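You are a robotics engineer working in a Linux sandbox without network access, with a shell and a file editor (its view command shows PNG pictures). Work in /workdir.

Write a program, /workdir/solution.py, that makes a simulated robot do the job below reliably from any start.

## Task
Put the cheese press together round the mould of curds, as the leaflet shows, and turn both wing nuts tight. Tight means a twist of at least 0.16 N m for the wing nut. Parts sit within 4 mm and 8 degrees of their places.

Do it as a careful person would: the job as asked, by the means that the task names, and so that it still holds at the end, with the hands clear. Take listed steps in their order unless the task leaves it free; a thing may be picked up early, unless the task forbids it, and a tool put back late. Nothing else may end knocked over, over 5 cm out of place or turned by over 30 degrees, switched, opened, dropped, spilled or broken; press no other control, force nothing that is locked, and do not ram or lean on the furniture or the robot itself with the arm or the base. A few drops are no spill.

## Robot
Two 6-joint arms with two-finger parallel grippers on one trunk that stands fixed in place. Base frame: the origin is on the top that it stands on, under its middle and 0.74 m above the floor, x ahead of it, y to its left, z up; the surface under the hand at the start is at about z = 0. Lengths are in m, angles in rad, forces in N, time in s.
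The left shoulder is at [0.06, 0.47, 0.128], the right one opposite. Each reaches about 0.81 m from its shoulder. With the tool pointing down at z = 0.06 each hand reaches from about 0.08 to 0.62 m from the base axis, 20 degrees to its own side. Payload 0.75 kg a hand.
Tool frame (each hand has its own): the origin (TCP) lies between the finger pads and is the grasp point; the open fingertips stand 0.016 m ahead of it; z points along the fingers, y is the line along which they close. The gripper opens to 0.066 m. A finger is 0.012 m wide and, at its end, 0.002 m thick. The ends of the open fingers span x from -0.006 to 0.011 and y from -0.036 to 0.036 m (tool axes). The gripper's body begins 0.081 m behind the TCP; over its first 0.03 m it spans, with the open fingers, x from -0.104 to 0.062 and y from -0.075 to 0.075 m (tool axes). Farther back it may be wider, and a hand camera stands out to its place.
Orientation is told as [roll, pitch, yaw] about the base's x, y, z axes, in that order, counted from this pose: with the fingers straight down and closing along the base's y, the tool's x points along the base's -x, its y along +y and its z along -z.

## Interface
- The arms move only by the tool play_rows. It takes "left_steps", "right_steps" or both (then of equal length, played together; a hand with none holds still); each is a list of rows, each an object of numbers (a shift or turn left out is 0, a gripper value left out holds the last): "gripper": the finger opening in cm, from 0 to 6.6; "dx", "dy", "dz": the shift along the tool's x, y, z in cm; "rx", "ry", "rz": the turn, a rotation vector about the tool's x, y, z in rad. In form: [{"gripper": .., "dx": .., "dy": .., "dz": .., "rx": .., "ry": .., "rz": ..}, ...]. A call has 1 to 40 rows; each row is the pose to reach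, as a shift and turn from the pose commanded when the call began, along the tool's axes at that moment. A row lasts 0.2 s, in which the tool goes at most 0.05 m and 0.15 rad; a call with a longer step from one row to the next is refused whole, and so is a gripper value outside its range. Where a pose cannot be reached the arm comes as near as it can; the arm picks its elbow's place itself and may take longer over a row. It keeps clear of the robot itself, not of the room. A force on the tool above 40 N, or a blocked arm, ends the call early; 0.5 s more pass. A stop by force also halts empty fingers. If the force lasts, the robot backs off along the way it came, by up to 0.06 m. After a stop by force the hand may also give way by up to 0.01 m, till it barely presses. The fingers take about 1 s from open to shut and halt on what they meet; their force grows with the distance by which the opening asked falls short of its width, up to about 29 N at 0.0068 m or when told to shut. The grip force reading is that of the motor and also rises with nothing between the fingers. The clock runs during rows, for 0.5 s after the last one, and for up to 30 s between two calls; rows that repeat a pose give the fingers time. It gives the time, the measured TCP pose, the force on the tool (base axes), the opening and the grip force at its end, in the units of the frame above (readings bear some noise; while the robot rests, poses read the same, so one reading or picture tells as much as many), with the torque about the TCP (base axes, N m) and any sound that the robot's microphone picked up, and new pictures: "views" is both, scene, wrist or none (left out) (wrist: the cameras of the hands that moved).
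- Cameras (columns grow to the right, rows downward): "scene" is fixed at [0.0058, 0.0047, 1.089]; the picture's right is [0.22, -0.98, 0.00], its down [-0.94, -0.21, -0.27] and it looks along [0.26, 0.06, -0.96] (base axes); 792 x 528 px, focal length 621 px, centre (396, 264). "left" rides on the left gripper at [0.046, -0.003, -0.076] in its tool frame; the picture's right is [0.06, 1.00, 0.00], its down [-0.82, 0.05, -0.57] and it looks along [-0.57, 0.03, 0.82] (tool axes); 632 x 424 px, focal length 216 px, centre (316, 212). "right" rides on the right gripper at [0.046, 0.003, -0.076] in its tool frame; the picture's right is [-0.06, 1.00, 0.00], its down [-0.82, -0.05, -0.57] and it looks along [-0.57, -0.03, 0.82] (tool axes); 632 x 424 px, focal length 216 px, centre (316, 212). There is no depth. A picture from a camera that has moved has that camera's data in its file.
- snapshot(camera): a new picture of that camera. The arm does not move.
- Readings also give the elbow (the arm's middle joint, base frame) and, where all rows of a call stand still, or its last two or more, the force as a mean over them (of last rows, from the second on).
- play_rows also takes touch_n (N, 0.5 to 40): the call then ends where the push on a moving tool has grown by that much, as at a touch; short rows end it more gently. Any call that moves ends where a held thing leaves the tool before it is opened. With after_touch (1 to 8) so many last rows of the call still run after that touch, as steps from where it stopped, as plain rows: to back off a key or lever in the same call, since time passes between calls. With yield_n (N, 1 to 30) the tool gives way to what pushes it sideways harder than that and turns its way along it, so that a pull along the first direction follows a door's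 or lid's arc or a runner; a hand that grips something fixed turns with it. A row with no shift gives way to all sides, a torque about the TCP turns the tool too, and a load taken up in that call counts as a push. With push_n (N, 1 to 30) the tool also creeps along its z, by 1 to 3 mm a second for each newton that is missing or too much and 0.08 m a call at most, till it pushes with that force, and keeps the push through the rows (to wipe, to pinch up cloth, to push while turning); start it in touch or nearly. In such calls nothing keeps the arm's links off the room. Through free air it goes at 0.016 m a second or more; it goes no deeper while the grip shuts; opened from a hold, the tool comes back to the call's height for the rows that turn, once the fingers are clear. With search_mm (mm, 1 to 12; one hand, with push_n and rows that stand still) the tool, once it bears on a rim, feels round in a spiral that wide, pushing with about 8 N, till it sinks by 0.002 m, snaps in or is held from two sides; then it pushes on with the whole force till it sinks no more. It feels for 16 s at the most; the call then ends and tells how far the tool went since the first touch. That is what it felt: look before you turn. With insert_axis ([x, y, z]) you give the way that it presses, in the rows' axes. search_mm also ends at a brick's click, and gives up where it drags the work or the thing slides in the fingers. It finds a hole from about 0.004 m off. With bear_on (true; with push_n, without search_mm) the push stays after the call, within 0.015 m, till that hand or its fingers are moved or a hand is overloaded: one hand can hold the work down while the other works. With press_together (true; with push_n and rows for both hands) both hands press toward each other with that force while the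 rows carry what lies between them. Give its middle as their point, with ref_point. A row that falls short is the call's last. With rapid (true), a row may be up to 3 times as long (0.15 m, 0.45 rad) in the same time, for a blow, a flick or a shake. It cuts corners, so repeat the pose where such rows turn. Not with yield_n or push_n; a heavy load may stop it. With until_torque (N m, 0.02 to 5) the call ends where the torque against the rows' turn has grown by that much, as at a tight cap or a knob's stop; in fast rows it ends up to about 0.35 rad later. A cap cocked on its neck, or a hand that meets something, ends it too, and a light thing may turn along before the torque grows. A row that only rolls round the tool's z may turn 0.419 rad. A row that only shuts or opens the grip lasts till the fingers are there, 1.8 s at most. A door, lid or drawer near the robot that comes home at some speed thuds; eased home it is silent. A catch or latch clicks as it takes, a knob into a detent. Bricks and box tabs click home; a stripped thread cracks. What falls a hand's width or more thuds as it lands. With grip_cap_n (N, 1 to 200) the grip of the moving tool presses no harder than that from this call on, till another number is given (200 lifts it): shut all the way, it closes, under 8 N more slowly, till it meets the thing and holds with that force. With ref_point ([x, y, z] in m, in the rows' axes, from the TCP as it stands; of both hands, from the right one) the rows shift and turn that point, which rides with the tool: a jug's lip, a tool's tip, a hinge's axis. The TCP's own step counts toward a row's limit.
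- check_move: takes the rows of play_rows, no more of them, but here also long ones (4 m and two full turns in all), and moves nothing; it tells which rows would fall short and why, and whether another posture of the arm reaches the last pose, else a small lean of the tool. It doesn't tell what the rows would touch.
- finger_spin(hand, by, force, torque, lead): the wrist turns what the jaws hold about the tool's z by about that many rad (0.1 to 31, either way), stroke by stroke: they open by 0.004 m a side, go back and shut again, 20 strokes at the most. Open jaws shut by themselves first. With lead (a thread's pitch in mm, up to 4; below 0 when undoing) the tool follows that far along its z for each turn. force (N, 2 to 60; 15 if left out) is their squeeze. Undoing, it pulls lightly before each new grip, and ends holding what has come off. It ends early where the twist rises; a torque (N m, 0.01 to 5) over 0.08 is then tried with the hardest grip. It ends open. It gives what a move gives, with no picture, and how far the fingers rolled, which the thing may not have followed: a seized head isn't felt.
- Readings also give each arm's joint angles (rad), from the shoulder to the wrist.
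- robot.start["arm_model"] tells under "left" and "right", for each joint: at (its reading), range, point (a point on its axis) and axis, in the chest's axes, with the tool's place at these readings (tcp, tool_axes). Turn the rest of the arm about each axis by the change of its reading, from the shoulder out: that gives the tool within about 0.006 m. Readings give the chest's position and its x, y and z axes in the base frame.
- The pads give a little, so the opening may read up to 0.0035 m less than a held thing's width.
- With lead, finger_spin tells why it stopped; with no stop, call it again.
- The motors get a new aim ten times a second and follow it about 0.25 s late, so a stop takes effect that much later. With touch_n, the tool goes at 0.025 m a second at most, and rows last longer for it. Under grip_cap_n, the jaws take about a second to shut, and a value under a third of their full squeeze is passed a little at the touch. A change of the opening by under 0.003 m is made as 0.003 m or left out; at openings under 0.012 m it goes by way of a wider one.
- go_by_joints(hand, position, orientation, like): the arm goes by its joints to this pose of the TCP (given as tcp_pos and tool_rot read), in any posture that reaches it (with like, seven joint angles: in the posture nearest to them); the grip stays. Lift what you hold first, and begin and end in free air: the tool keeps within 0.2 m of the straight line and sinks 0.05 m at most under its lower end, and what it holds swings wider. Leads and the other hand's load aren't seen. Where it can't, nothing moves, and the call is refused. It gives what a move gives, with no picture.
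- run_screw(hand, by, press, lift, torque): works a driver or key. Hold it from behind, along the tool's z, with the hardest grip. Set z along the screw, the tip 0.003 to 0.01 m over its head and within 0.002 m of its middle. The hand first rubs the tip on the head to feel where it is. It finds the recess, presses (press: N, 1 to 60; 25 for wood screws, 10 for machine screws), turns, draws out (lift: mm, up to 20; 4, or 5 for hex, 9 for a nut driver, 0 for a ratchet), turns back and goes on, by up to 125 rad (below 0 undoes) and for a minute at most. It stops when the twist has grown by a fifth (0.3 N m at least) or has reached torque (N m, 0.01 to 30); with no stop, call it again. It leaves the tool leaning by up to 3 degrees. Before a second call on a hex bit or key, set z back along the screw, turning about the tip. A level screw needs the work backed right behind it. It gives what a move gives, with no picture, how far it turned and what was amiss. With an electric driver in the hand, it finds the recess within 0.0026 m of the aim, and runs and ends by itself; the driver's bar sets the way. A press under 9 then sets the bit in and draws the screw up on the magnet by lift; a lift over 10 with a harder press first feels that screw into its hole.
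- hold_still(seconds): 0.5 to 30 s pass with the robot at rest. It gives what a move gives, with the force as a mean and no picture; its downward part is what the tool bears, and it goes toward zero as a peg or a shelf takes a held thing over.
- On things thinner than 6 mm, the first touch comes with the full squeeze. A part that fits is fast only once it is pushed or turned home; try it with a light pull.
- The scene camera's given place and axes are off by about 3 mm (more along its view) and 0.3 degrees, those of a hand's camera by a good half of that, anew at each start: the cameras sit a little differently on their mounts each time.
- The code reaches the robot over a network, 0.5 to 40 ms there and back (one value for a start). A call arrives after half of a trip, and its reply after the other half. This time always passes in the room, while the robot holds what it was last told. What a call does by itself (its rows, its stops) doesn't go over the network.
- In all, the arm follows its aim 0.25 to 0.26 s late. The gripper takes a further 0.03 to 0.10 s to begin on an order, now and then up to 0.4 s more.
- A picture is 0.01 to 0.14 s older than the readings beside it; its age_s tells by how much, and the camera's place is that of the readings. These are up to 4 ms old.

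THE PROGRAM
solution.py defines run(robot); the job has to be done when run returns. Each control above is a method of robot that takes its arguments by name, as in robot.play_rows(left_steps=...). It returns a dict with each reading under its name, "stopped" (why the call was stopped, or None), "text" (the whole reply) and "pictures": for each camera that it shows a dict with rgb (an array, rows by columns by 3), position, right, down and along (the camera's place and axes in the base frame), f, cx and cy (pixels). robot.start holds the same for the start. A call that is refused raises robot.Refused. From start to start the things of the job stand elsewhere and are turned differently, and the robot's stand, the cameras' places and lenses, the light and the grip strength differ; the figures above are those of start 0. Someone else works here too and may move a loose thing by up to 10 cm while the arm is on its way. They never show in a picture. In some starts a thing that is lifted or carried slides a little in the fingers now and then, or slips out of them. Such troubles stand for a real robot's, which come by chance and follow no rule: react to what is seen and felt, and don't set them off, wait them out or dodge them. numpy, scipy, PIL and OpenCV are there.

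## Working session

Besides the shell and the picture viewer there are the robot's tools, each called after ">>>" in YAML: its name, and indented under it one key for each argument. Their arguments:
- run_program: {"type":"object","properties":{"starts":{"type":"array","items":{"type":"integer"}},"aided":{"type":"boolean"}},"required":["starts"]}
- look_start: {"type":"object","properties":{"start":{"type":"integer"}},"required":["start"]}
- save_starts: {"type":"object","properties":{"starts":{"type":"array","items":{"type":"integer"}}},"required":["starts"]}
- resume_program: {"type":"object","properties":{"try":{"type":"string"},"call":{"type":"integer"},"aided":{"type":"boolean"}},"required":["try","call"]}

Start 0 reads:
clock: 0.0
left_tcp_pos: [0.3601, 0.2116, 0.222]
left_tool_rot: [0.016, 0.018, -0.003]
left_ft_force: [0.2, 1.0, -0.5]
left_torque: [0.02, 0.0, 0.02]
left_finger_gap: 0.066
left_gripper_force: 0.1
left_joint angles: [0.71, 0.14, 0.0, 1.414, 0.0, 1.611, 0.707]
left_elbow: [0.136, 0.4041, 0.4169]
right_tcp_pos: [0.3424, -0.0764, 0.2207]
right_tool_rot: [-0.016, 0.016, 0.012]
right_ft_force: [0.8, 0.9, 1.1]
right_torque: [0.01, -0.01, -0.04]
right_finger_gap: 0.066
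right_gripper_force: 0.2
right_joint angles: [0.946, 0.49, 0.0, 0.892, 0.003, 1.782, 0.934]
right_elbow: [0.174, -0.3129, 0.3641]
chest position: [-0.0001, -0.0002, 0.1281]
chest axes: [[1.0, 0.0004, 0.0], [-0.0004, 1.0, 0.0], [0.0, 0.0, 1.0]]
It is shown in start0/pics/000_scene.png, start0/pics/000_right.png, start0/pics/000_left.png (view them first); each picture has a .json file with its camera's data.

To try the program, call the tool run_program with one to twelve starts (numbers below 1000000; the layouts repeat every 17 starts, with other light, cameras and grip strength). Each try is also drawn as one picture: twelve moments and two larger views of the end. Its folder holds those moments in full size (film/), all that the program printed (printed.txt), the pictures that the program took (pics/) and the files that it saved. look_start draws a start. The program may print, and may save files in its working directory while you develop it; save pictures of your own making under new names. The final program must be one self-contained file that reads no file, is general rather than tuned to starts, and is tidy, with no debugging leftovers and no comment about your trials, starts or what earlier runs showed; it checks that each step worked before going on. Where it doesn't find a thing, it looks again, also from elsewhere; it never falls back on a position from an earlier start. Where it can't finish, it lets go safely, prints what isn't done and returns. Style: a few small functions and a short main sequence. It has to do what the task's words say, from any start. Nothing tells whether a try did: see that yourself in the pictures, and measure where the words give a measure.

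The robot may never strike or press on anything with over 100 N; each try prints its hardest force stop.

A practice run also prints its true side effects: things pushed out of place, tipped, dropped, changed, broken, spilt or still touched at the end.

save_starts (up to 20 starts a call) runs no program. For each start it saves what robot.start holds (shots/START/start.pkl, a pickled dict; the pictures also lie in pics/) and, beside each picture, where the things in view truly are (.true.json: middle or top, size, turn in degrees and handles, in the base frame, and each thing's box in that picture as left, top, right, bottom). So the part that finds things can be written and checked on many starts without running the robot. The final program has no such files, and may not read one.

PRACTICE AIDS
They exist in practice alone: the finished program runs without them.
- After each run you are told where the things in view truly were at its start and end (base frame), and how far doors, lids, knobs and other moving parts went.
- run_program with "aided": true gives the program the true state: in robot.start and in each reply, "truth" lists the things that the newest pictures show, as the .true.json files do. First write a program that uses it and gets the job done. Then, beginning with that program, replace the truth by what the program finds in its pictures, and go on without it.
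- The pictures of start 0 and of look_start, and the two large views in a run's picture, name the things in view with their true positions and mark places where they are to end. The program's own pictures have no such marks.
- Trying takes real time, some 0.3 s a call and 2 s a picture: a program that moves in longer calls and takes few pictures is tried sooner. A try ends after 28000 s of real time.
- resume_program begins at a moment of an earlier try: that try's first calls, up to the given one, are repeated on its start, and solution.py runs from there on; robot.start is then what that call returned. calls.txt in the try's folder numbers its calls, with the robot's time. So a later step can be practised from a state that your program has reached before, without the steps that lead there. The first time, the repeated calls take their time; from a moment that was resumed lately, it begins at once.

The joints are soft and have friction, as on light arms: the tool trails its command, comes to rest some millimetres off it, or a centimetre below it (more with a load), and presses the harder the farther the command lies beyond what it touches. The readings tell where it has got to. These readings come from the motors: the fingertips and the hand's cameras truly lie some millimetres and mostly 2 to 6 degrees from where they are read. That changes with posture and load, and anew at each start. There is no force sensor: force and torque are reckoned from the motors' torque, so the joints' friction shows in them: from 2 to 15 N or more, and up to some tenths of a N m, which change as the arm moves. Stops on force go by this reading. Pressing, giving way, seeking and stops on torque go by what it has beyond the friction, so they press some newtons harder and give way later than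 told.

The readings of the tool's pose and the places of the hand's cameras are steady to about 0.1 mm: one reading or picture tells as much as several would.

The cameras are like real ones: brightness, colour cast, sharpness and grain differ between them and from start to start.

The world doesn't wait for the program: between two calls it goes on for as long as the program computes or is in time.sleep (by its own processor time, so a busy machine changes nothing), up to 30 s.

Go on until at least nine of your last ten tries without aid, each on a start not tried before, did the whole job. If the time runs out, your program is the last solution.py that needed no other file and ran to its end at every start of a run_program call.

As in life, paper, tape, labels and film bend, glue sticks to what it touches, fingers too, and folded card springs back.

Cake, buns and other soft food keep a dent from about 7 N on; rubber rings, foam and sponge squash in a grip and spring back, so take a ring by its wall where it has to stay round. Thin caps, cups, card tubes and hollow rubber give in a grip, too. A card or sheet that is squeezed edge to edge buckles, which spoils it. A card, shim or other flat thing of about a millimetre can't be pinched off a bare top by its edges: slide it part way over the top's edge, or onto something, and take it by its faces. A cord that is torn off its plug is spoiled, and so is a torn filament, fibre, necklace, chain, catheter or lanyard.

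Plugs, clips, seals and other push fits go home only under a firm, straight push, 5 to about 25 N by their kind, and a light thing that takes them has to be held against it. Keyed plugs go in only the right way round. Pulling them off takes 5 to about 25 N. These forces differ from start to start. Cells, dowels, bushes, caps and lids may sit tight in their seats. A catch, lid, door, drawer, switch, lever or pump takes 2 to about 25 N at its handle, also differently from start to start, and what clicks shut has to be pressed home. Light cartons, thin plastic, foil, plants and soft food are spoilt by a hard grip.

```bash
cd /workdir; ls -laR . | head -50; for f in start0/pics/*.json; do echo $f; cat $f; echo; done; nproc; free -g
```

```text
.:
total 16
drwxr-xr-x  4 agent agent 4096 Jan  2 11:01 .
drwxr-xr-x 22 root  root  4096 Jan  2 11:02 ..
drwxr-xr-x  2 agent agent 4096 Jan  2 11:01 pics
drwxr-xr-x  3 agent agent 4096 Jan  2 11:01 start0

./pics:
total 8
drwxr-xr-x 2 agent agent 4096 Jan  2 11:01 .
drwxr-xr-x 4 agent agent 4096 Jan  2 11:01 ..

./start0:
total 12
drwxr-xr-x 3 agent agent 4096 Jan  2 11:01 .
drwxr-xr-x 4 agent agent 4096 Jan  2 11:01 ..
drwxr-xr-x 2 agent agent 4096 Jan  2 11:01 pics

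./start0/pics:
total 1336
drwxr-xr-x 2 agent agent   4096 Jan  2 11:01 .
drwxr-xr-x 3 agent agent   4096 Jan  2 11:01 ..
-rw-r--r-- 1 agent agent    198 Jan  1  1970 000_left.json
-rw-r--r-- 1 agent agent 328802 Jan  1  1970 000_left.png
-rw-r--r-- 1 agent agent    201 Jan  1  1970 000_right.json
-rw-r--r-- 1 agent agent 357092 Jan  1  1970 000_right.png
-rw-r--r-- 1 agent agent    196 Jan  1  1970 000_scene.json
-rw-r--r-- 1 agent agent 653645 Jan  1  1970 000_scene.png
start0/pics/000_left.json
{"position": [0.3155, 0.2085, 0.2984], "right": [-0.0558, 0.9983, 0.0151], "down": [0.8269, 0.0377, 0.5611], "along": [0.5596, 0.0438, -0.8276], "f": 216.4, "cx": 316.0, "cy": 212.0, "age_s": 0.031}
start0/pics/000_right.json
{"position": [0.2952, -0.0731, 0.2983], "right": [0.0467, 0.9988, -0.0181], "down": [0.8264, -0.0285, 0.5624], "along": [0.5612, -0.0412, -0.8267], "f": 216.4, "cx": 316.0, "cy": 212.0, "age_s": 0.022}
start0/pics/000_scene.json
{"position": [0.0058, 0.0047, 1.089], "right": [0.2192, -0.9757, 0.0], "down": [-0.9396, -0.2111, -0.2694], "along": [0.2629, 0.0591, -0.963], "f": 621.2, "cx": 396.0, "cy": 264.0, "age_s": 0.094}
2
               total        used        free      shared  buff/cache   available
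Mem:               3           0           3           0           0           3
Swap:              0           0           0
```

View /workdir/start0/pics/000_scene.png

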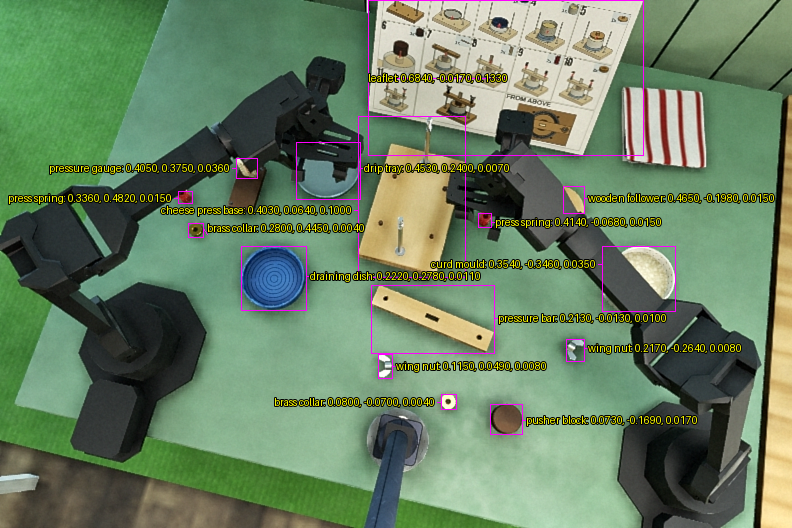

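View /workdir/start0/pics/000_right.png

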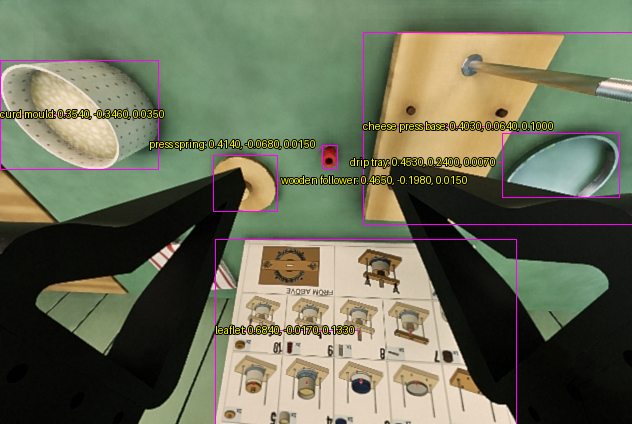

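View /workdir/start0/pics/000_left.png

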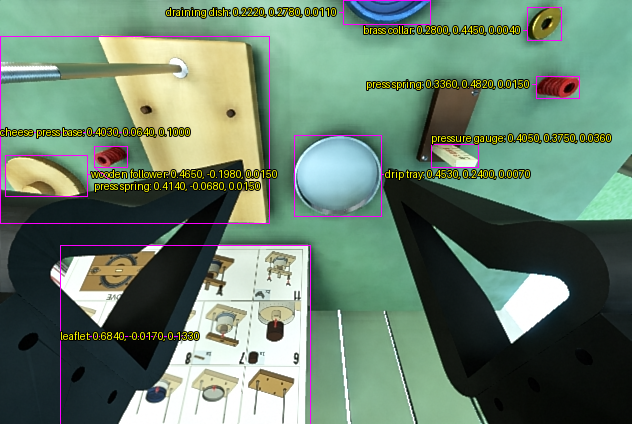

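>>> save_starts:
  starts: [0,1,2,3,4,5,6,7,8,9,10,11,12,13,14,15,16]

```text
shots/0: start.pkl, pics/000_scene.true.json, pics/000_right.true.json, pics/000_left.true.json
shots/1: start.pkl, pics/000_scene.true.json, pics/000_right.true.json, pics/000_left.true.json
shots/2: start.pkl, pics/000_scene.true.json, pics/000_right.true.json, pics/000_left.true.json
shots/3: start.pkl, pics/000_scene.true.json, pics/000_right.true.json, pics/000_left.true.json
shots/4: start.pkl, pics/000_scene.true.json, pics/000_right.true.json, pics/000_left.true.json
shots/5: start.pkl, pics/000_scene.true.json, pics/000_right.true.json, pics/000_left.true.json
shots/6: start.pkl, pics/000_scene.true.json, pics/000_right.true.json, pics/000_left.true.json
shots/7: start.pkl, pics/000_scene.true.json, pics/000_right.true.json, pics/000_left.true.json
shots/8: start.pkl, pics/000_scene.true.json, pics/000_right.true.json, pics/000_left.true.json
shots/9: start.pkl, pics/000_scene.true.json, pics/000_right.true.json, pics/000_left.true.json
shots/10: start.pkl, pics/000_scene.true.json, pics/000_right.true.json, pics/000_left.true.json
shots/11: start.pkl, pics/000_scene.true.json, pics/000_right.true.json, pics/000_left.true.json
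shots/12: start.pkl, pics/000_scene.true.json, pics/000_right.true.json, pics/000_left.true.json
shots/13: start.pkl, pics/000_scene.true.json, pics/000_right.true.json, pics/000_left.true.json
shots/14: start.pkl, pics/000_scene.true.json, pics/000_right.true.json, pics/000_left.true.json
shots/15: start.pkl, pics/000_scene.true.json, pics/000_right.true.json, pics/000_left.true.json
shots/16: start.pkl, pics/000_scene.true.json, pics/000_right.true.json, pics/000_left.true.json
```

```bash
cd /workdir; ls -R shots | head -40; python3 -V; python3 -c "import cv2, scipy, numpy; print(cv2.__version__, scipy.__version__, numpy.__version__)"; pip list 2>/dev/null
```

```text
shots:
0
1
10
11
12
13
14
15
16
2
3
4
5
6
7
8
9

shots/0:
pics
start.pkl

shots/0/pics:
000_left.json
000_left.png
000_left.true.json
000_right.json
000_right.png
000_right.true.json
000_scene.json
000_scene.png
000_scene.true.json

shots/1:
pics
start.pkl

shots/1/pics:
000_left.json
Python 3.13.15
4.12.0 1.16.1 2.3.5
```

```bash
cd /workdir; cat shots/0/pics/000_scene.true.json; echo; python3 -c "
import pickle
d=pickle.load(open('shots/0/start.pkl','rb'))
for k,v in d.items():
    if k!='pictures': print(k, v)
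print({k:{a:(b if a!='rgb' else b.shape) for a,b in v.items()} for k,v in d['pictures'].items()})
"
```

```text
{"time_s": 0.0, "things": [{"name": "cheese press base", "centre": [0.403, 0.064, 0.1], "size": [0.224, 0.144, 0.199], "yaw": -2.0, "tilt": 0, "foot_top_z": [0.0, 0.199], "box": [358, 116, 465, 277]}, {"name": "drip tray", "centre": [0.453, 0.24, 0.007], "size": [0.126, 0.126, 0.013], "yaw": -72.0, "tilt": 0, "foot_top_z": [0.0, 0.013], "box": [296, 142, 360, 199]}, {"name": "draining dish", "centre": [0.222, 0.278, 0.011], "size": [0.113, 0.113, 0.022], "yaw": -42.0, "tilt": 0, "foot_top_z": [0.0, 0.022], "box": [241, 246, 306, 310]}, {"name": "curd mould", "centre": [0.354, -0.346, 0.035], "size": [0.104, 0.104, 0.07], "yaw": 22.0, "tilt": 0, "foot_top_z": [0.0, 0.07], "box": [602, 246, 675, 311]}, {"name": "wooden follower", "centre": [0.465, -0.198, 0.015], "size": [0.096, 0.096, 0.03], "yaw": -154.0, "tilt": 0, "foot_top_z": [0.0, 0.03], "box": [563, 186, 584, 213]}, {"name": "pusher block", "centre": [0.073, -0.169, 0.017], "size": [0.048, 0.048, 0.034], "yaw": 125.0, "tilt": 0, "foot_top_z": [0.0, 0.034], "box": [490, 404, 522, 434]}, {"name": "pressure bar", "centre": [0.213, -0.013, 0.01], "size": [0.216, 0.036, 0.02], "yaw": -100.0, "tilt": 0, "foot_top_z": [0.0, 0.02], "box": [371, 285, 494, 353]}, {"name": "pressure gauge", "centre": [0.405, 0.375, 0.036], "size": [0.024, 0.008, 0.068], "yaw": -90.0, "tilt": 0, "foot_top_z": [0.002, 0.07], "box": [236, 158, 257, 178]}, {"name": "press spring", "centre": [0.336, 0.482, 0.015], "size": [0.019, 0.019, 0.03], "yaw": -72.0, "tilt": 0, "foot_top_z": [0.0, 0.03], "box": [178, 191, 192, 203]}, {"name": "brass collar", "centre": [0.28, 0.445, 0.004], "size": [0.025, 0.025, 0.008], "yaw": -169.0, "tilt": 0,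 "foot_top_z": [0.0, 0.008], "box": [188, 223, 203, 237]}, {"name": "press spring", "centre": [0.414, -0.068, 0.015], "size": [0.019, 0.019, 0.03], "yaw": 82.0, "tilt": 0, "foot_top_z": [0.0, 0.03], "box": [478, 213, 491, 227]}, {"name": "brass collar", "centre": [0.08, -0.07, 0.004], "size": [0.025, 0.025, 0.008], "yaw": -104.0, "tilt": 0, "foot_top_z": [0.0, 0.008], "box": [441, 394, 456, 409]}, {"name": "wing nut", "centre": [0.115, 0.049, 0.008], "size": [0.04, 0.016, 0.022], "yaw": -165.0, "tilt": 90, "foot_top_z": [0.0, 0.016], "box": [378, 354, 392, 378]}, {"name": "wing nut", "centre": [0.217, -0.264, 0.008], "size": [0.04, 0.016, 0.022], "yaw": -19.0, "tilt": 90, "foot_top_z": [0.0, 0.016], "box": [566, 339, 584, 361]}, {"name": "leaflet", "centre": [0.684, -0.017, 0.133], "size": [0.42, 0.193, 0.265], "yaw": -90.0, "tilt": 0, "foot_top_z": [0.0, 0.265], "box": [368, 0, 643, 155]}]}
stopped None
text clock: 0.0
left_tcp_pos: [0.3601, 0.2116, 0.222]
left_tool_rot: [0.016, 0.018, -0.003]
left_ft_force: [0.2, 1.0, -0.5]
left_torque: [0.02, 0.0, 0.02]
left_finger_gap: 0.066
left_gripper_force: 0.1
left_joint angles: [0.71, 0.14, 0.0, 1.414, 0.0, 1.611, 0.707]
left_elbow: [0.136, 0.4041, 0.4169]
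right_tcp_pos: [0.3424, -0.0764, 0.2207]
right_tool_rot: [-0.016, 0.016, 0.012]
right_ft_force: [0.8, 0.9, 1.1]
right_torque: [0.01, -0.01, -0.04]
right_finger_gap: 0.066
right_gripper_force: 0.2
right_joint angles: [0.946, 0.49, 0.0, 0.892, 0.003, 1.782, 0.934]
right_elbow: [0.174, -0.3129, 0.3641]
chest position: [-0.0001, -0.0002, 0.1281]
chest axes: [[1.0, 0.0004, 0.0], [-0.0004, 1.0, 0.0], [0.0, 0.0, 1.0]]
clock 0.0
left_tcp_pos [0.3601, 0.2116, 0.222]
left_tool_rot [0.016, 0.018, -0.003]
left_ft_force [0.2, 1.0, -0.5]
left_torque [0.02, 0.0, 0.02]
left_finger_gap 0.066
left_gripper_force 0.1
left_joint angles [0.71, 0.14, 0.0, 1.414, 0.0, 1.611, 0.707]
left_elbow [0.136, 0.4041, 0.4169]
right_tcp_pos [0.3424, -0.0764, 0.2207]
right_tool_rot [-0.016, 0.016, 0.012]
right_ft_force [0.8, 0.9, 1.1]
right_torque [0.01, -0.01, -0.04]
right_finger_gap 0.066
right_gripper_force 0.2
right_joint angles [0.946, 0.49, 0.0, 0.892, 0.003, 1.782, 0.934]
right_elbow [0.174, -0.3129, 0.3641]
chest position [-0.0001, -0.0002, 0.1281]
chest axes [[1.0, 0.0004, 0.0], [-0.0004, 1.0, 0.0], [0.0, 0.0, 1.0]]
arm_model {'left': {'at': [0.71105, 0.1405, 0.0, 1.41441, 0.00017, 1.61076, 0.70651], 'range': [[-3.05433, 3.05433], [-1.81514, 1.22173], [0.0, 0.0], [0.03491, 3.10669], [-3.05433, 3.05433], [-1.8326, 2.19911], [-3.05433, 3.05433]], 'point': [[0.06, 0.47, -0.048], [0.06, 0.47, 0.0], [0.06, 0.47, 0.0], [0.1365, 0.4041, 0.2887], [0.288, 0.2736, 0.2919], [0.3638, 0.2084, 0.2935], [0.3618, 0.21, 0.1888]], 'axis': [[0.0, 0.0, -1.0], [0.6526, 0.7577, 0.0], [0.0, 0.0, 0.0], [0.6526, 0.7577, 0.0], [-0.7576, 0.6526, -0.016], [0.6526, 0.7577, -0.0002], [0.0183, -0.0155, 0.9997]], 'slides': [False, False, False, False, False, False, False], 'tcp': [0.3602, 0.2114, 0.0939], 'tool_axes': [[-0.9998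, 0.0037, 0.0176], [0.004, 0.9999, 0.0154], [-0.0175, 0.0155, -0.9997]]}, 'right': {'at': [0.94649, 0.49114, 0.0, 0.89186, 0.00436, 1.78128, 0.9341], 'range': [[-3.05433, 3.05433], [-1.81514, 1.22173], [0.0, 0.0], [0.03491, 3.10669], [-3.05433, 3.05433], [-1.8326, 2.19911], [-3.05433, 3.05433]], 'point': [[0.06, -0.47, -0.048], [0.06, -0.47, 0.0], [0.06, -0.47, 0.0], [0.1734, -0.3126, 0.2365], [0.2882, -0.1531, 0.2738], [0.3457, -0.0734, 0.2925], [0.3439, -0.0751, 0.1877]], 'axis': [[0.0, 0.0, 1.0], [-0.8114, 0.5845, 0.0], [0.0, 0.0, 0.0], [-0.8114, 0.5845, 0.0], [0.5742, 0.7972, 0.1866], [-0.8119, 0.5838, 0.0043], [-0.0168, -0.0161, -0.9997]], 'slides': [False, False, False, False, False, False, False], 'tcp': [0.3424, -0.0766, 0.0928], 'tool_axes': [[-0.9998, -0.0125, 0.0162], [-0.0128, 0.9998, -0.0158], [-0.016, -0.016, -0.9997]]}}
{'scene': {'position': array([0.0058, 0.0047, 1.089 ]), 'right': array([ 0.2192, -0.9757,  0.    ]), 'down': array([-0.9396, -0.2111, -0.2694]), 'along': array([ 0.2629,  0.0591, -0.963 ]), 'f': 621.2, 'cx': 396.0, 'cy': 264.0, 'age_s': 0.094, 'rgb': (528, 792, 3)}, 'right': {'position': array([ 0.2952, -0.0731,  0.2983]), 'right': array([ 0.0467,  0.9988, -0.0181]), 'down': array([ 0.8264, -0.0285,  0.5624]), 'along': array([ 0.5612, -0.0412, -0.8267]), 'f': 216.4, 'cx': 316.0, 'cy': 212.0, 'age_s': 0.022, 'rgb': (424, 632, 3)}, 'left': {'position': array([0.3155, 0.2085, 0.2984]), 'right': array([-0.0558,  0.9983,  0.0151]), 'down': array([0.8269, 0.0377, 0.5611]), 'along': array([ 0.5596,  0.0438, -0.8276]), 'f': 216.4, 'cx': 316.0, 'cy': 212.0, 'age_s': 0.031, 'rgb': (424, 632, 3)}}
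```

```bash
cd /workdir; mkdir -p v; python3 -c "
from PIL import Image
for k in range(3):
    im=Image.new('RGB',(792*2,528*3))
    for i in range(6):
        s=k*6+i
        if s>16: break
        im.paste(Image.open(f'shots/{s}/pics/000_scene.png'),((i%2)*792,(i//2)*528))
    im.save(f'v/m{k}.png')
"
```

```text
(no output)
```

View /workdir/v/m0.png

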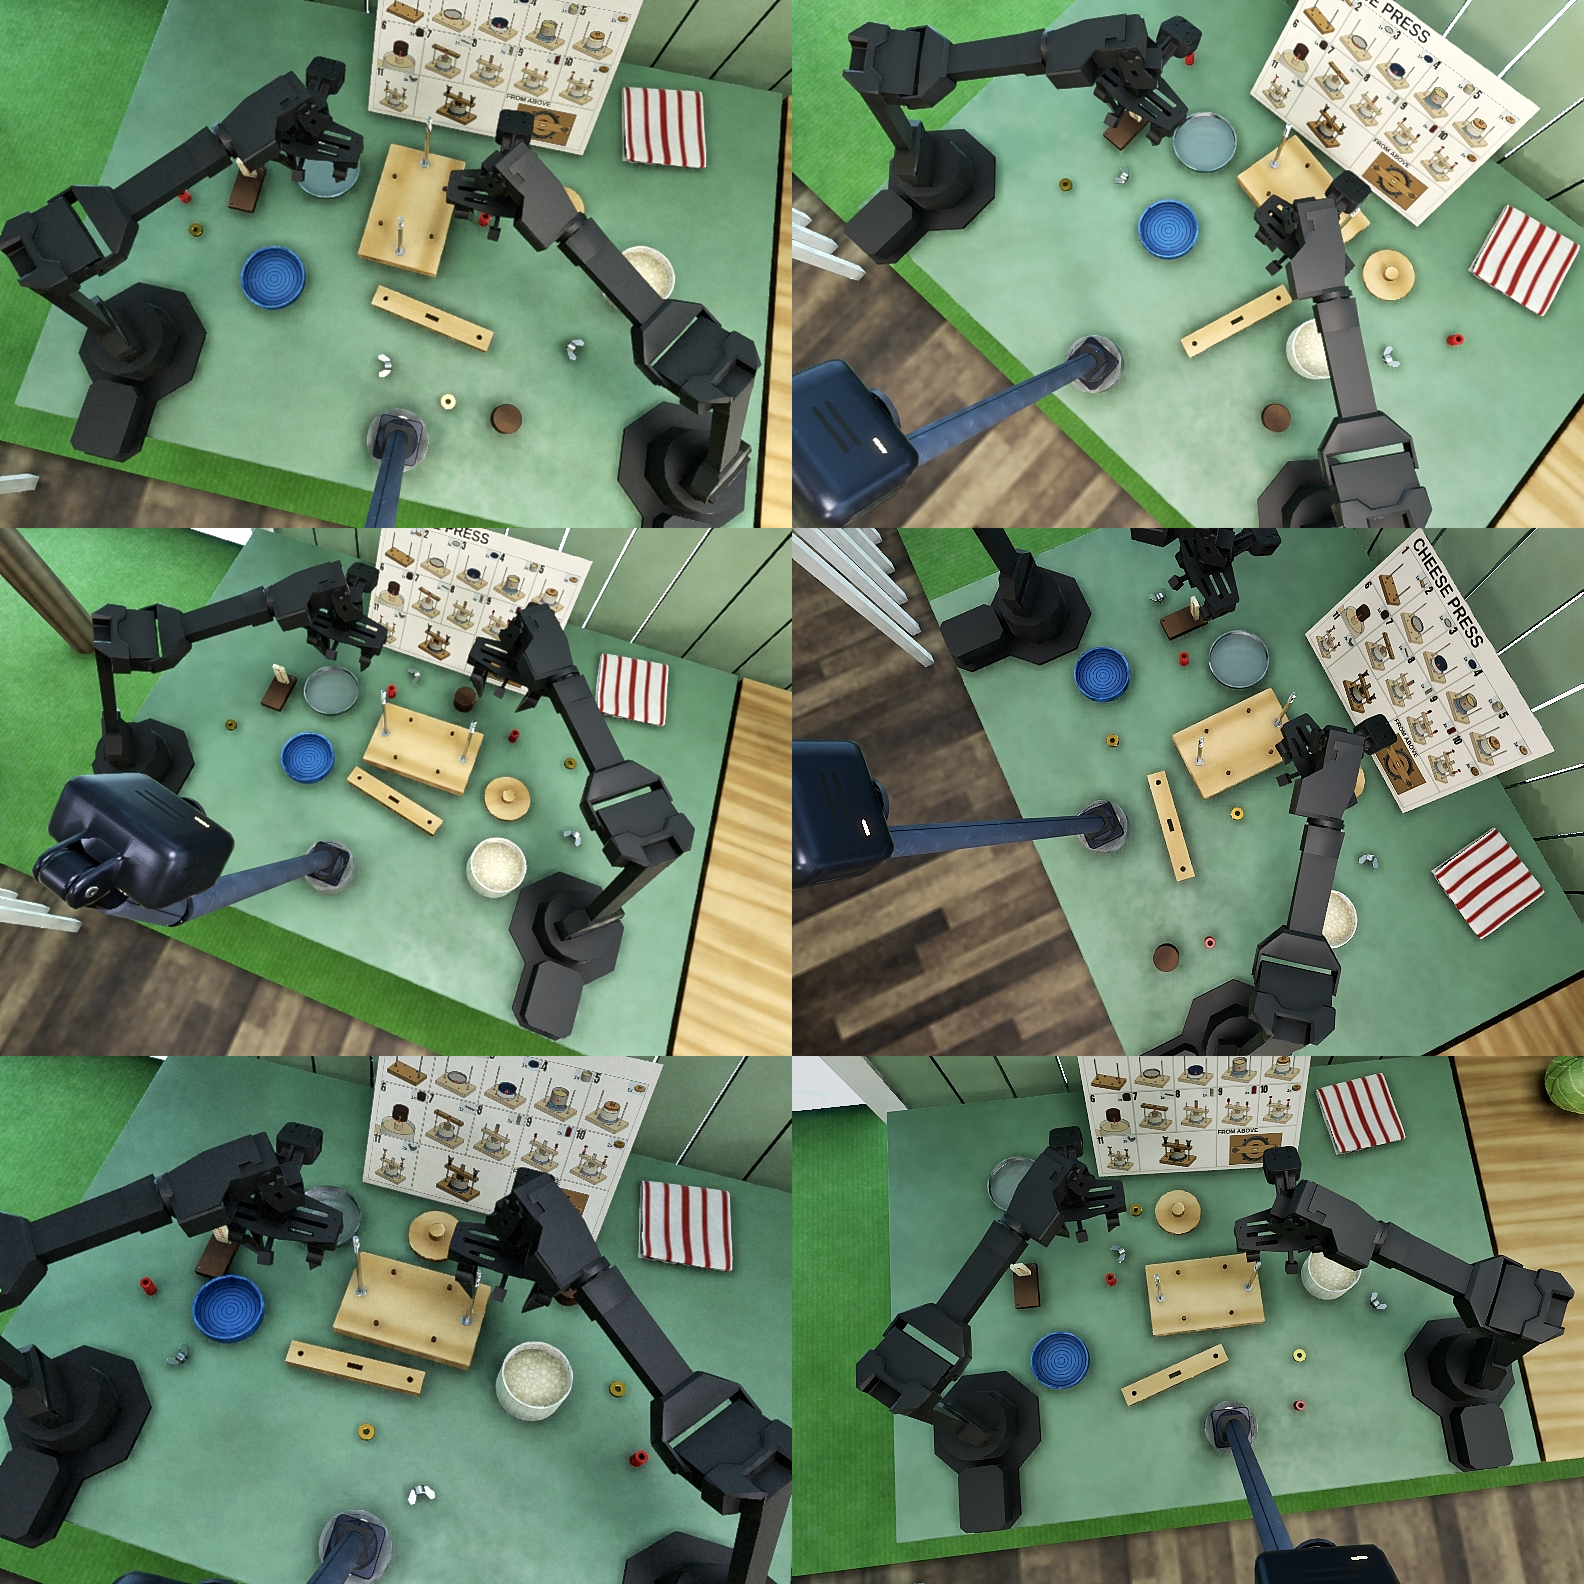

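View /workdir/v/m1.png

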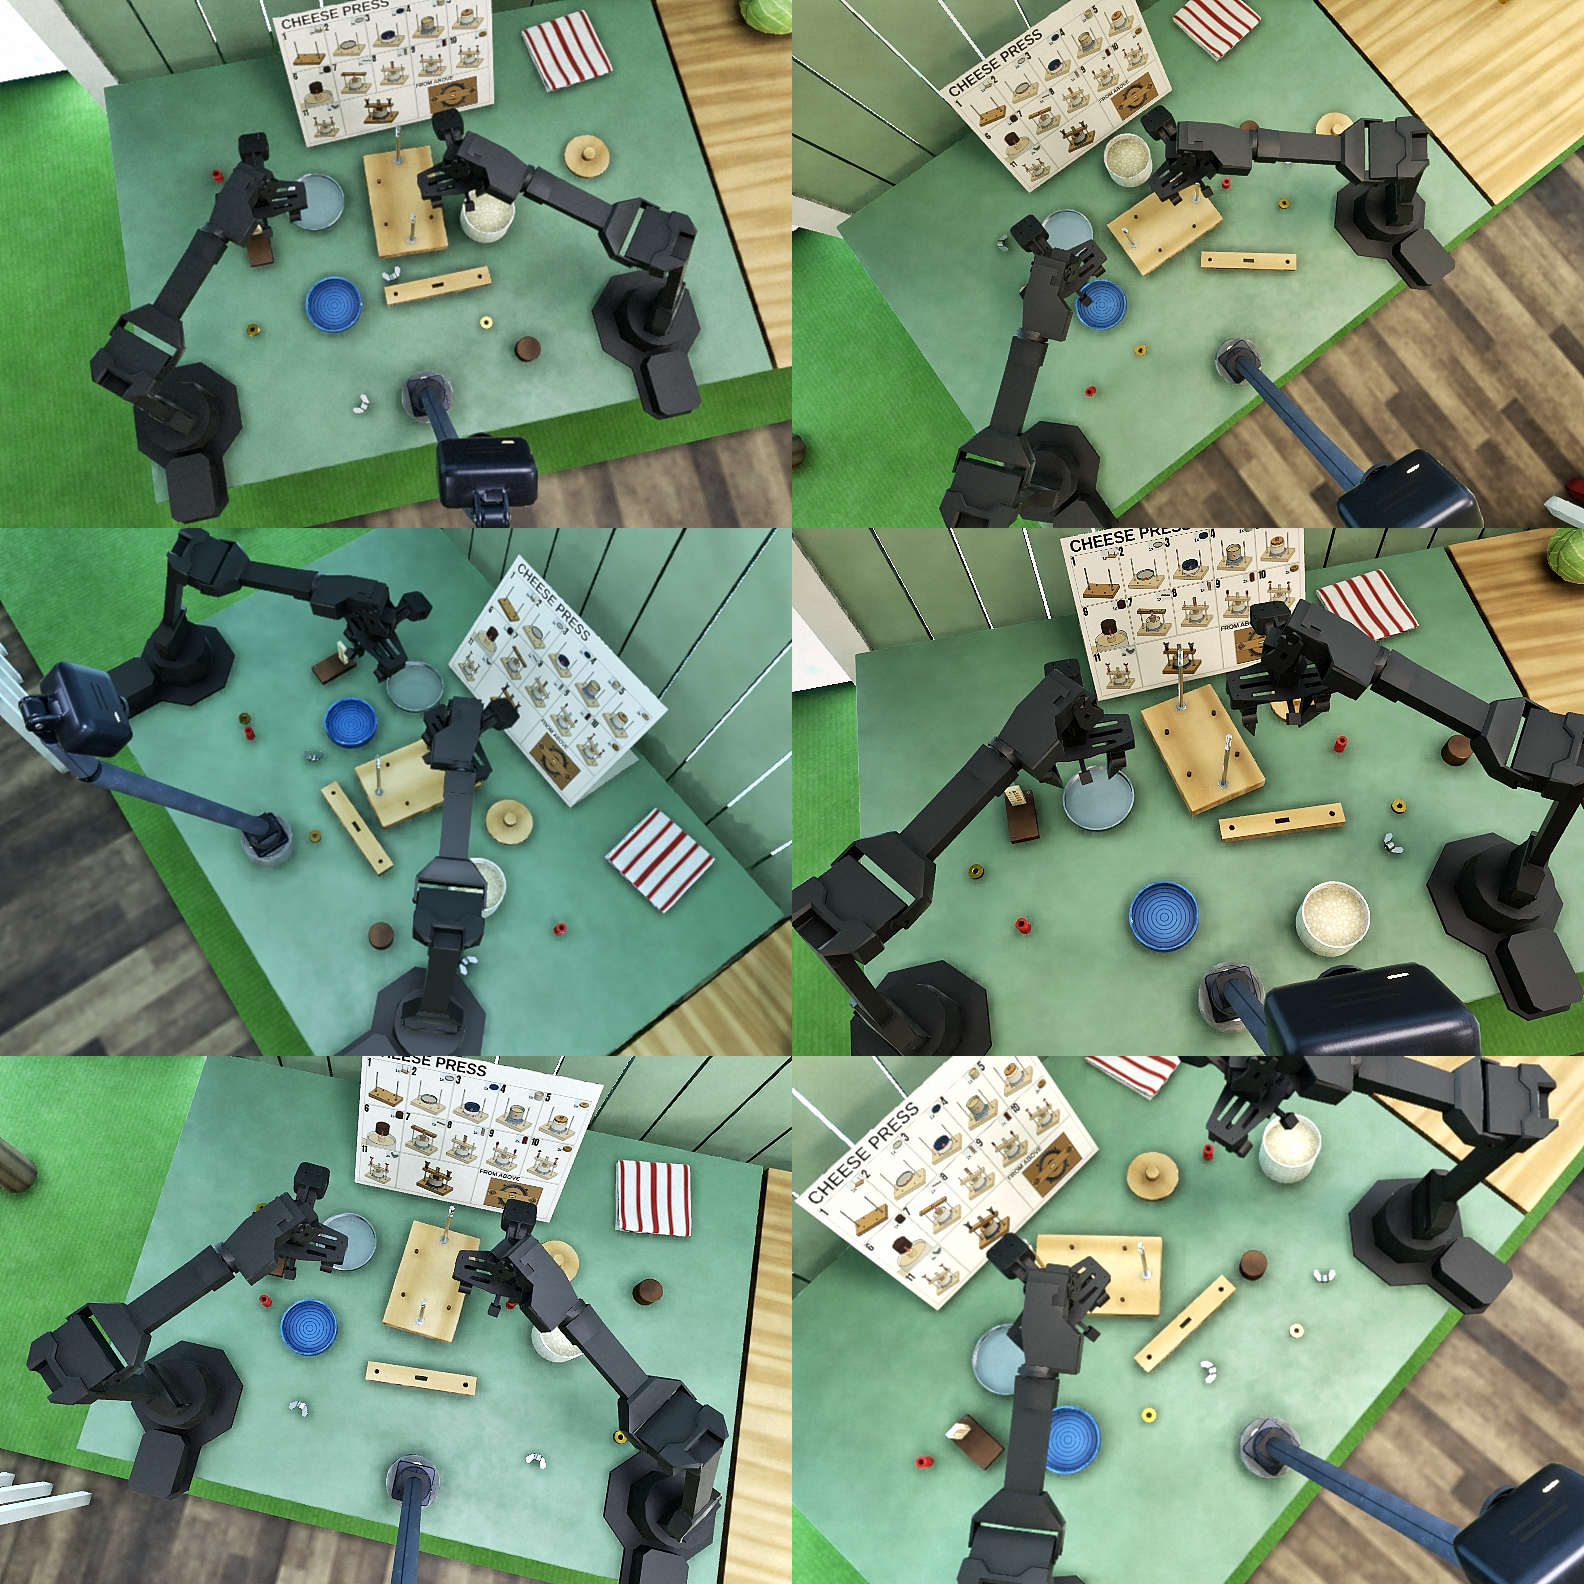

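```bash
cd /workdir; python3 -c "
import json,glob
for s in range(17):
    T={}
    for c in ['scene','left','right']:
        for t in json.load(open(f'shots/{s}/pics/000_{c}.true.json'))['things']:
            T[(t['name'],tuple(t['centre']))]=t
    print(s, json.load(open(f'shots/{s}/pics/000_scene.json'))['position'], '; '.join('%s %.2f %.2f %d'%(k[0].split()[-1],k[1][0],k[1][1],t['yaw']) + (' T%d'%t['tilt'] if t['tilt'] else '') for k,t in sorted(T.items())))
import collections
S=collections.defaultdict(set)
for s in range(17):
    for c in ['scene','left','right']:
        for t in json.load(open(f'shots/{s}/pics/000_{c}.true.json'))['things']:
            S[t['name']].add((tuple(t['size']),tuple(t['foot_top_z'])))
for k,v in S.items(): print(k,v)
"
```

```text
0 [0.0058, 0.0047, 1.089] collar 0.08 -0.07 -104; collar 0.28 0.45 -169; base 0.40 0.06 -2; mould 0.35 -0.35 22; dish 0.22 0.28 -42; tray 0.45 0.24 -72; leaflet 0.68 -0.02 -90; spring 0.34 0.48 -72; spring 0.41 -0.07 82; bar 0.21 -0.01 -100; gauge 0.41 0.38 -90; block 0.07 -0.17 125; nut 0.12 0.05 -165 T90; nut 0.22 -0.26 -19 T90; follower 0.47 -0.20 -154
1 [0.0732, -0.1616, 1.1083] collar 0.21 0.28 25; collar 0.28 -0.40 17; base 0.49 -0.08 79; mould 0.28 -0.28 -124; dish 0.28 0.07 -29; tray 0.46 0.14 91; leaflet 0.69 -0.07 -90; spring 0.47 -0.46 -92; spring 0.57 0.28 46; bar 0.23 -0.14 -20; gauge 0.41 0.28 -90; block 0.14 -0.30 -39; nut 0.30 0.21 -168 T90; nut 0.36 -0.39 64 T90; follower 0.48 -0.30 -120
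2 [-0.1398, -0.2054, 1.0189] collar 0.21 0.34 -116; collar 0.40 -0.39 93; base 0.31 -0.08 -89; mould 0.11 -0.30 -169; towel 0.63 -0.47 -82; dish 0.20 0.14 -75; tray 0.38 0.16 -90; leaflet 0.62 -0.06 -91; spring 0.41 -0.26 88; spring 0.42 0.03 34; bar 0.18 -0.07 78; gauge 0.35 0.28 -90; block 0.46 -0.13 -49; nut 0.24 -0.43 -110 T90; nut 0.48 0.00 -138 T90; follower 0.27 -0.28 -60
3 [0.1051, -0.1649, 1.0802] collar 0.09 0.15 104; collar 0.25 -0.09 -62; base 0.31 0.04 -179; mould 0.30 -0.34 -154; dish 0.13 0.29 20; tray 0.40 0.20 -98; leaflet 0.64 -0.02 -90; spring 0.09 -0.29 3; spring 0.29 0.25 165; bar 0.12 -0.05 -99; gauge 0.35 0.33 -90; block 0.01 -0.28 -96; nut 0.31 0.40 -176 T90; nut 0.44 -0.28 -44 T90; follower 0.47 -0.12 119
4 [-0.0662, -0.0772, 1.0137] collar 0.17 0.04 -114; collar 0.35 -0.31 37; base 0.38 0.03 -89; mould 0.31 -0.18 -85; dish 0.29 0.32 86; tray 0.50 0.23 2; leaflet 0.69 -0.02 -89; spring 0.25 -0.36 -89; spring 0.28 0.46 81; bar 0.26 0.09 -87; gauge 0.41 0.38 -90; block 0.49 -0.20 -107; nut 0.10 -0.06 -57 T90; nut 0.19 0.36 162 T90; follower 0.53 0.04 82
5 [0.0194, 0.0822, 1.108] collar 0.12 -0.16 -57; collar 0.47 0.14 171; base 0.27 0.02 -90; mould 0.28 -0.24 174; dish 0.17 0.32 104; tray 0.55 0.38 179; leaflet 0.64 -0.01 -93; spring 0.03 -0.14 -132; spring 0.32 0.20 -83; bar 0.11 0.09 108; gauge 0.35 0.38 -90; block 0.41 -0.20 -161; nut 0.21 -0.33 28 T90; nut 0.38 0.18 -155 T90; follower 0.45 0.05 95
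6 [-0.0659, 0.0816, 1.4607] collar 0.12 -0.15 -29; collar 0.20 0.32 -131; base 0.41 -0.04 -3; mould 0.34 -0.20 -89; dish 0.22 0.14 -2; tray 0.45 0.14 -52; leaflet 0.68 -0.07 -88; spring 0.54 0.33 -22; bar 0.21 -0.07 -90; gauge 0.41 0.28 -90; block 0.05 -0.22 46; nut 0.01 0.13 139 T90; nut 0.26 0.02 104 T90; follower 0.43 -0.45 134
7 [0.1227, 0.0461, 1.1361] collar 0.15 0.16 143; collar 0.22 -0.31 177; base 0.35 -0.06 -92; mould 0.51 -0.08 -53; dish 0.28 0.17 -72; tray 0.46 0.14 84; leaflet 0.69 -0.06 -90; spring 0.14 0.30 -56; spring 0.34 -0.23 -109; bar 0.16 -0.16 51; gauge 0.41 0.28 -90; block 0.40 -0.35 -29; nut 0.29 -0.39 125 T90; nut 0.54 0.26 -31 T90; follower 0.28 -0.52 -51
8 [-0.0524, -0.5216, 1.4002] collar 0.08 -0.04 -153; collar 0.10 0.28 -11; base 0.33 -0.06 171; mould 0.28 -0.32 -81; dish 0.28 0.13 -72; tray 0.45 0.13 -104; leaflet 0.64 -0.07 -89; spring 0.09 0.23 -39; spring 0.37 -0.47 125; bar 0.16 -0.07 -91; gauge 0.35 0.28 -90; block 0.08 -0.29 102; nut 0.17 0.11 139 T90; nut 0.19 -0.42 12 T90; follower 0.43 -0.24 2
9 [-0.1241, 0.1017, 1.0653] collar 0.25 -0.37 -123; collar 0.30 0.36 84; base 0.44 -0.06 12; mould 0.08 -0.18 90; dish 0.15 0.07 -69; tray 0.38 0.14 45; leaflet 0.69 -0.10 -88; spring 0.18 0.30 -139; spring 0.39 -0.31 90; bar 0.26 -0.16 -95; gauge 0.41 0.28 -90; block 0.32 -0.51 144; nut 0.18 -0.34 17 T90; nut 0.45 0.29 -122 T90; follower 0.50 -0.26 162
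10 [0.08, 0.0492, 1.1355] collar 0.17 -0.38 8; collar 0.47 0.43 80; base 0.39 0.05 -4; mould 0.34 -0.22 151; dish 0.24 0.27 -84; tray 0.44 0.24 7; leaflet 0.67 0.05 -90; spring 0.28 0.37 50; spring 0.39 -0.12 14; bar 0.20 0.03 -86; gauge 0.41 0.38 -90; block 0.47 -0.38 -162; nut 0.09 0.25 -106 T90; nut 0.09 -0.23 -100 T90; follower 0.49 -0.19 -114
11 [0.1008, 0.1022, 1.1163] collar 0.09 -0.19 180; collar 0.19 0.09 -9; base 0.42 -0.03 40; mould 0.32 -0.44 164; dish 0.26 0.22 -84; tray 0.44 0.19 -173; leaflet 0.69 -0.00 -90; spring 0.42 0.40 22; spring 0.43 -0.34 164; bar 0.25 -0.07 -94; gauge 0.41 0.33 -90; block 0.23 -0.23 -97; nut 0.12 -0.30 43 T90; nut 0.16 -0.03 148 T90; follower 0.48 -0.24 -2
12 [-0.0756, -0.0339, 1.1359] collar 0.07 0.03 -8; collar 0.26 0.45 -142; base 0.41 0.08 175; mould 0.21 -0.15 -2; towel 0.68 -0.32 -82; dish 0.29 0.29 -86; tray 0.46 0.29 41; cabbage 0.67 -0.78 -90; spring 0.07 -0.14 -155; spring 0.20 0.30 99; bar 0.20 0.09 73; gauge 0.41 0.42 -90; block 0.42 -0.35 -40; nut 0.15 -0.27 -59 T90; follower 0.43 -0.09 19
13 [-0.0987, 0.1673, 1.1791] collar 0.07 0.23 52; collar 0.37 -0.38 128; base 0.23 0.04 -92; mould 0.22 -0.18 -62; towel 0.58 -0.37 -82; dish 0.33 0.51 -119; tray 0.34 0.26 -81; cabbage 0.57 -0.83 -90; spring 0.18 -0.30 87; spring 0.35 0.07 24; bar 0.12 0.06 -91; gauge 0.30 0.38 -90; block -0.03 -0.20 -179; nut 0.12 0.32 -165 T90; nut 0.25 -0.33 48 T90; follower 0.41 -0.25 -94
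14 [-0.1189, 0.1982, 1.0956] collar -0.00 0.22 152; collar 0.01 -0.13 -168; base 0.20 0.04 -97; mould 0.15 -0.20 -7; towel 0.58 -0.37 -82; dish 0.20 0.27 -88; tray 0.37 0.20 -91; leaflet 0.59 -0.01 -90; spring 0.06 -0.17 -69; spring 0.06 0.05 67; bar 0.34 -0.00 -83; gauge 0.30 0.38 -90; block 0.32 -0.17 -9; nut 0.10 0.22 95 T90; nut 0.20 -0.37 -16 T90; follower 0.31 -0.41 -114
15 [-0.0997, -0.2026, 1.4289] collar 0.36 0.20 -82; collar 0.49 -0.39 -27; base 0.38 0.01 -95; mould 0.26 -0.25 -100; dish 0.24 0.24 2; tray 0.55 0.36 155; leaflet 0.66 0.03 -91; spring 0.07 -0.13 -52; spring 0.33 0.43 24; bar 0.17 0.00 107; block 0.38 -0.30 -168; nut 0.08 -0.07 63 T90; nut 0.50 0.18 160 T90; follower 0.42 -0.18 -81
16 [-0.1895, -0.1572, 1.346] collar 0.03 -0.28 -58; collar 0.16 0.29 -57; base 0.33 -0.00 -91; mould 0.49 -0.04 -14; dish 0.26 0.19 -96; tray 0.47 0.22 -78; leaflet 0.69 -0.05 -92; spring 0.07 -0.06 171; spring 0.14 0.12 -107; bar 0.20 -0.01 94; gauge 0.41 0.33 -90; block 0.22 -0.29 161; nut 0.11 -0.11 115 T90; nut 0.27 0.32 130 T90; follower 0.44 -0.25 -79
cheese press base {((0.224, 0.144, 0.199), (0.0, 0.199))}
drip tray {((0.126, 0.126, 0.013), (0.0, 0.013))}
draining dish {((0.113, 0.113, 0.022), (0.0, 0.022))}
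curd mould {((0.104, 0.104, 0.07), (0.0, 0.07))}
wooden follower {((0.096, 0.096, 0.03), (0.0, 0.03))}
pusher block {((0.048, 0.048, 0.034), (0.0, 0.034))}
pressure bar {((0.216, 0.036, 0.02), (0.0, 0.02))}
pressure gauge {((0.024, 0.008, 0.068), (0.002, 0.07))}
press spring {((0.019, 0.019, 0.03), (0.0, 0.03))}
brass collar {((0.025, 0.025, 0.008), (0.0, 0.008))}
wing nut {((0.04, 0.016, 0.022), (0.0, 0.016))}
leaflet {((0.42, 0.193, 0.265), (0.0, 0.265))}
dairy towel {((0.158, 0.164, 0.017), (-0.001, 0.017))}
garden cabbage {((0.155, 0.147, 0.137), (0.0, 0.137))}
```

```bash
cd /workdir; cat > solution.py <<'EOF'
import numpy as np, pickle, time
from scipy.spatial.transform import Rotation as Rot
R0=np.diag([-1.,1,-1])
def rot_of(rpy): return Rot.from_euler('xyz',rpy).as_matrix()@R0
def rpy_of(R): return Rot.from_matrix(R@R0).as_euler('xyz')
def run(robot):
    print([a for a in dir(robot) if not a.startswith('_')])
    print(robot.start.keys())
    print(robot.start.get('truth'))
    def go(h,p,rpy):
        try:
            r=robot.go_by_joints(hand=h,position=list(p),orientation=list(rpy))
            print('GO',h,p,rpy); print(r['text'])
        except robot.Refused as e:
            print('refused',h,p,rpy,e)
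    go('left',[0.25,0.5,0.3],[0,0,0])
    for p,pitch in [((0.50,-0.12,0.30),-0.3),((0.56,-0.12,0.25),-0.3),((0.56,0.0,0.27),-0.3),((0.52,-0.10,0.16),-0.3)]:
        go('right',p,[0,pitch,0])
        r=robot.snapshot(camera='right'); print(r.keys())
    print(r['text'], r.get('truth'))
    go('right',[0.3,-0.4,0.3],[0,0,0])
    go('left',[0.56,0.10,0.29],[0,-0.3,0])
    robot.snapshot(camera='left')
    go('left',[0.25,0.5,0.3],[0,0,0])
    robot.snapshot(camera='scene')
EOF
```

```text
(no output)
```

>>> run_program:
  starts: [0]
  aided: true

```text
start 0: the program ran to its end; ended at 6 s after 14 calls; force stops 0; side effects: none; picture: runs/002_start0/film.png
truly, at the start (base frame, m): cheese press base middle [0.403, 0.064, 0.1], turned -2.0 degrees; drip tray middle [0.453, 0.24, 0.007], turned -72.0 degrees; draining dish middle [0.222, 0.278, 0.011], turned -42.0 degrees; curd mould middle [0.354, -0.346, 0.035], turned 22.0 degrees; wooden follower middle [0.465, -0.198, 0.015], turned -154.0 degrees; pusher block middle [0.073, -0.169, 0.017], turned 125.0 degrees; pressure bar middle [0.213, -0.013, 0.01], turned -100.0 degrees; pressure gauge middle [0.405, 0.375, 0.036], turned -90.0 degrees; press spring middle [0.336, 0.482, 0.015], turned -72.0 degrees; brass collar middle [0.28, 0.445, 0.004], turned -169.0 degrees; press spring middle [0.414, -0.068, 0.015], turned 82.0 degrees; brass collar middle [0.08, -0.07, 0.004], turned -104.0 degrees; wing nut middle [0.115, 0.049, 0.008], turned -165.0 degrees; wing nut middle [0.217, -0.264, 0.008], turned -19.0 degrees; leaflet middle [0.684, -0.017, 0.133], turned -90.0 degrees
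truly, at the end (base frame, m): cheese press base middle [0.403, 0.064, 0.1], turned -2.0 degrees; drip tray middle [0.453, 0.24, 0.007], turned -72.0 degrees; draining dish middle [0.222, 0.278, 0.011], turned -42.0 degrees; curd mould middle [0.354, -0.346, 0.035], turned 22.0 degrees; wooden follower middle [0.465, -0.198, 0.015], turned -154.0 degrees; pusher block middle [0.073, -0.169, 0.017], turned 125.0 degrees; pressure bar middle [0.213, -0.013, 0.01], turned -100.0 degrees; pressure gauge middle [0.405, 0.375, 0.036], turned -90.0 degrees; press spring middle [0.336, 0.482, 0.015], turned -72.0 degrees; brass collar middle [0.28, 0.445, 0.004], turned -169.0 degrees; press spring middle [0.414, -0.068, 0.015], turned 82.0 degrees; brass collar middle [0.08, -0.07, 0.004], turned -104.0 degrees; wing nut middle [0.115, 0.049, 0.008], turned -165.0 degrees; wing nut middle [0.217, -0.264, 0.008], turned -19.0 degrees
, 0.025, 0.008], 'yaw': -169.0, 'tilt': 0, 'foot_top_z': [0.0, 0.008]}, {'name': 'press spring', 'centre': [0.414, -0.068, 0.015], 'size': [0.019, 0.019, 0.03], 'yaw': 82.0, 'tilt': 0, 'foot_top_z': [0.0, 0.03]}, {'name': 'brass collar', 'centre': [0.08, -0.07, 0.004], 'size': [0.025, 0.025, 0.008], 'yaw': -104.0, 'tilt': 0, 'foot_top_z': [0.0, 0.008]}, {'name': 'wing nut', 'centre': [0.115, 0.049, 0.008], 'size': [0.04, 0.016, 0.022], 'yaw': -165.0, 'tilt': 90, 'foot_top_z': [0.0, 0.016]}, {'name': 'wing nut', 'centre': [0.217, -0.264, 0.008], 'size': [0.04, 0.016, 0.022], 'yaw': -19.0, 'tilt': 90, 'foot_top_z': [0.0, 0.016]}, {'name': 'leaflet', 'centre': [0.684, -0.017, 0.133], 'size': [0.42, 0.193, 0.265], 'yaw': -90.0, 'tilt': 0, 'foot_top_z': [0.0, 0.265]}, {'name': 'dairy towel', 'centre': [0.68, -0.37, 0.008], 'size': [0.158, 0.164, 0.017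], 'yaw': -82.0, 'tilt': 0, 'foot_top_z': [-0.001, 0.017]}]
GO right [0.3, -0.4, 0.3] [0, 0, 0]
clock: 5.0
left_tcp_pos: [0.2521, 0.4992, 0.2975]
left_tool_rot: [-0.002, 0.012, 0.0]
left_ft_force: [4.8, -1.3, 5.3]
left_torque: [0.02, -0.06, 0.11]
left_finger_gap: 0.066
left_gripper_force: 0.0
left_joint angles: [-0.15, -0.504, 0.0, 1.812, 0.0, 1.847, -0.152]
left_elbow: [-0.032, 0.4561, 0.4201]
right_tcp_pos: [0.3025, -0.398, 0.296]
right_tool_rot: [-0.007, 0.012, 0.002]
right_ft_force: [5.0, 2.7, 4.2]
right_torque: [-0.04, -0.17, -0.15]
right_finger_gap: 0.066
right_gripper_force: 0.0
right_joint angles: [0.291, -0.318, 0.0, 1.674, -0.003, 1.799, 0.288]
right_elbow: [0.024, -0.481, 0.4319]
chest position: [-0.0001, -0.0002, 0.1281]
chest axes: [[1.0, -0.0001, 0.0], [0.0001, 1.0, 0.0], [0.0, 0.0, 1.0]]
refused left [0.56, 0.1, 0.29] [0, -0.3, 0] it found no way there; nothing moved
GO left [0.25, 0.5, 0.3] [0, 0, 0]
clock: 5.8
left_tcp_pos: [0.2521, 0.4992, 0.2975]
left_tool_rot: [-0.002, 0.012, 0.0]
left_ft_force: [5.8, -0.8, 4.9]
left_torque: [0.02, -0.09, 0.11]
left_finger_gap: 0.066
left_gripper_force: 0.1
left_joint angles: [-0.15, -0.504, 0.0, 1.812, 0.0, 1.847, -0.152]
left_elbow: [-0.032, 0.4561, 0.4201]
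right_tcp_pos: [0.3022, -0.398, 0.2957]
right_tool_rot: [-0.007, 0.012, 0.002]
right_ft_force: [4.9, 2.7, 4.6]
right_torque: [-0.03, -0.13, -0.14]
right_finger_gap: 0.066
right_gripper_force: 0.1
right_joint angles: [0.291, -0.319, 0.0, 1.676, -0.003, 1.799, 0.288]
right_elbow: [0.024, -0.481, 0.4319]
chest position: [-0.0001, -0.0002, 0.1281]
chest axes: [[1.0, 0.0, 0.0], [0.0, 1.0, 0.0], [0.0, 0.0, 1.0]]
```

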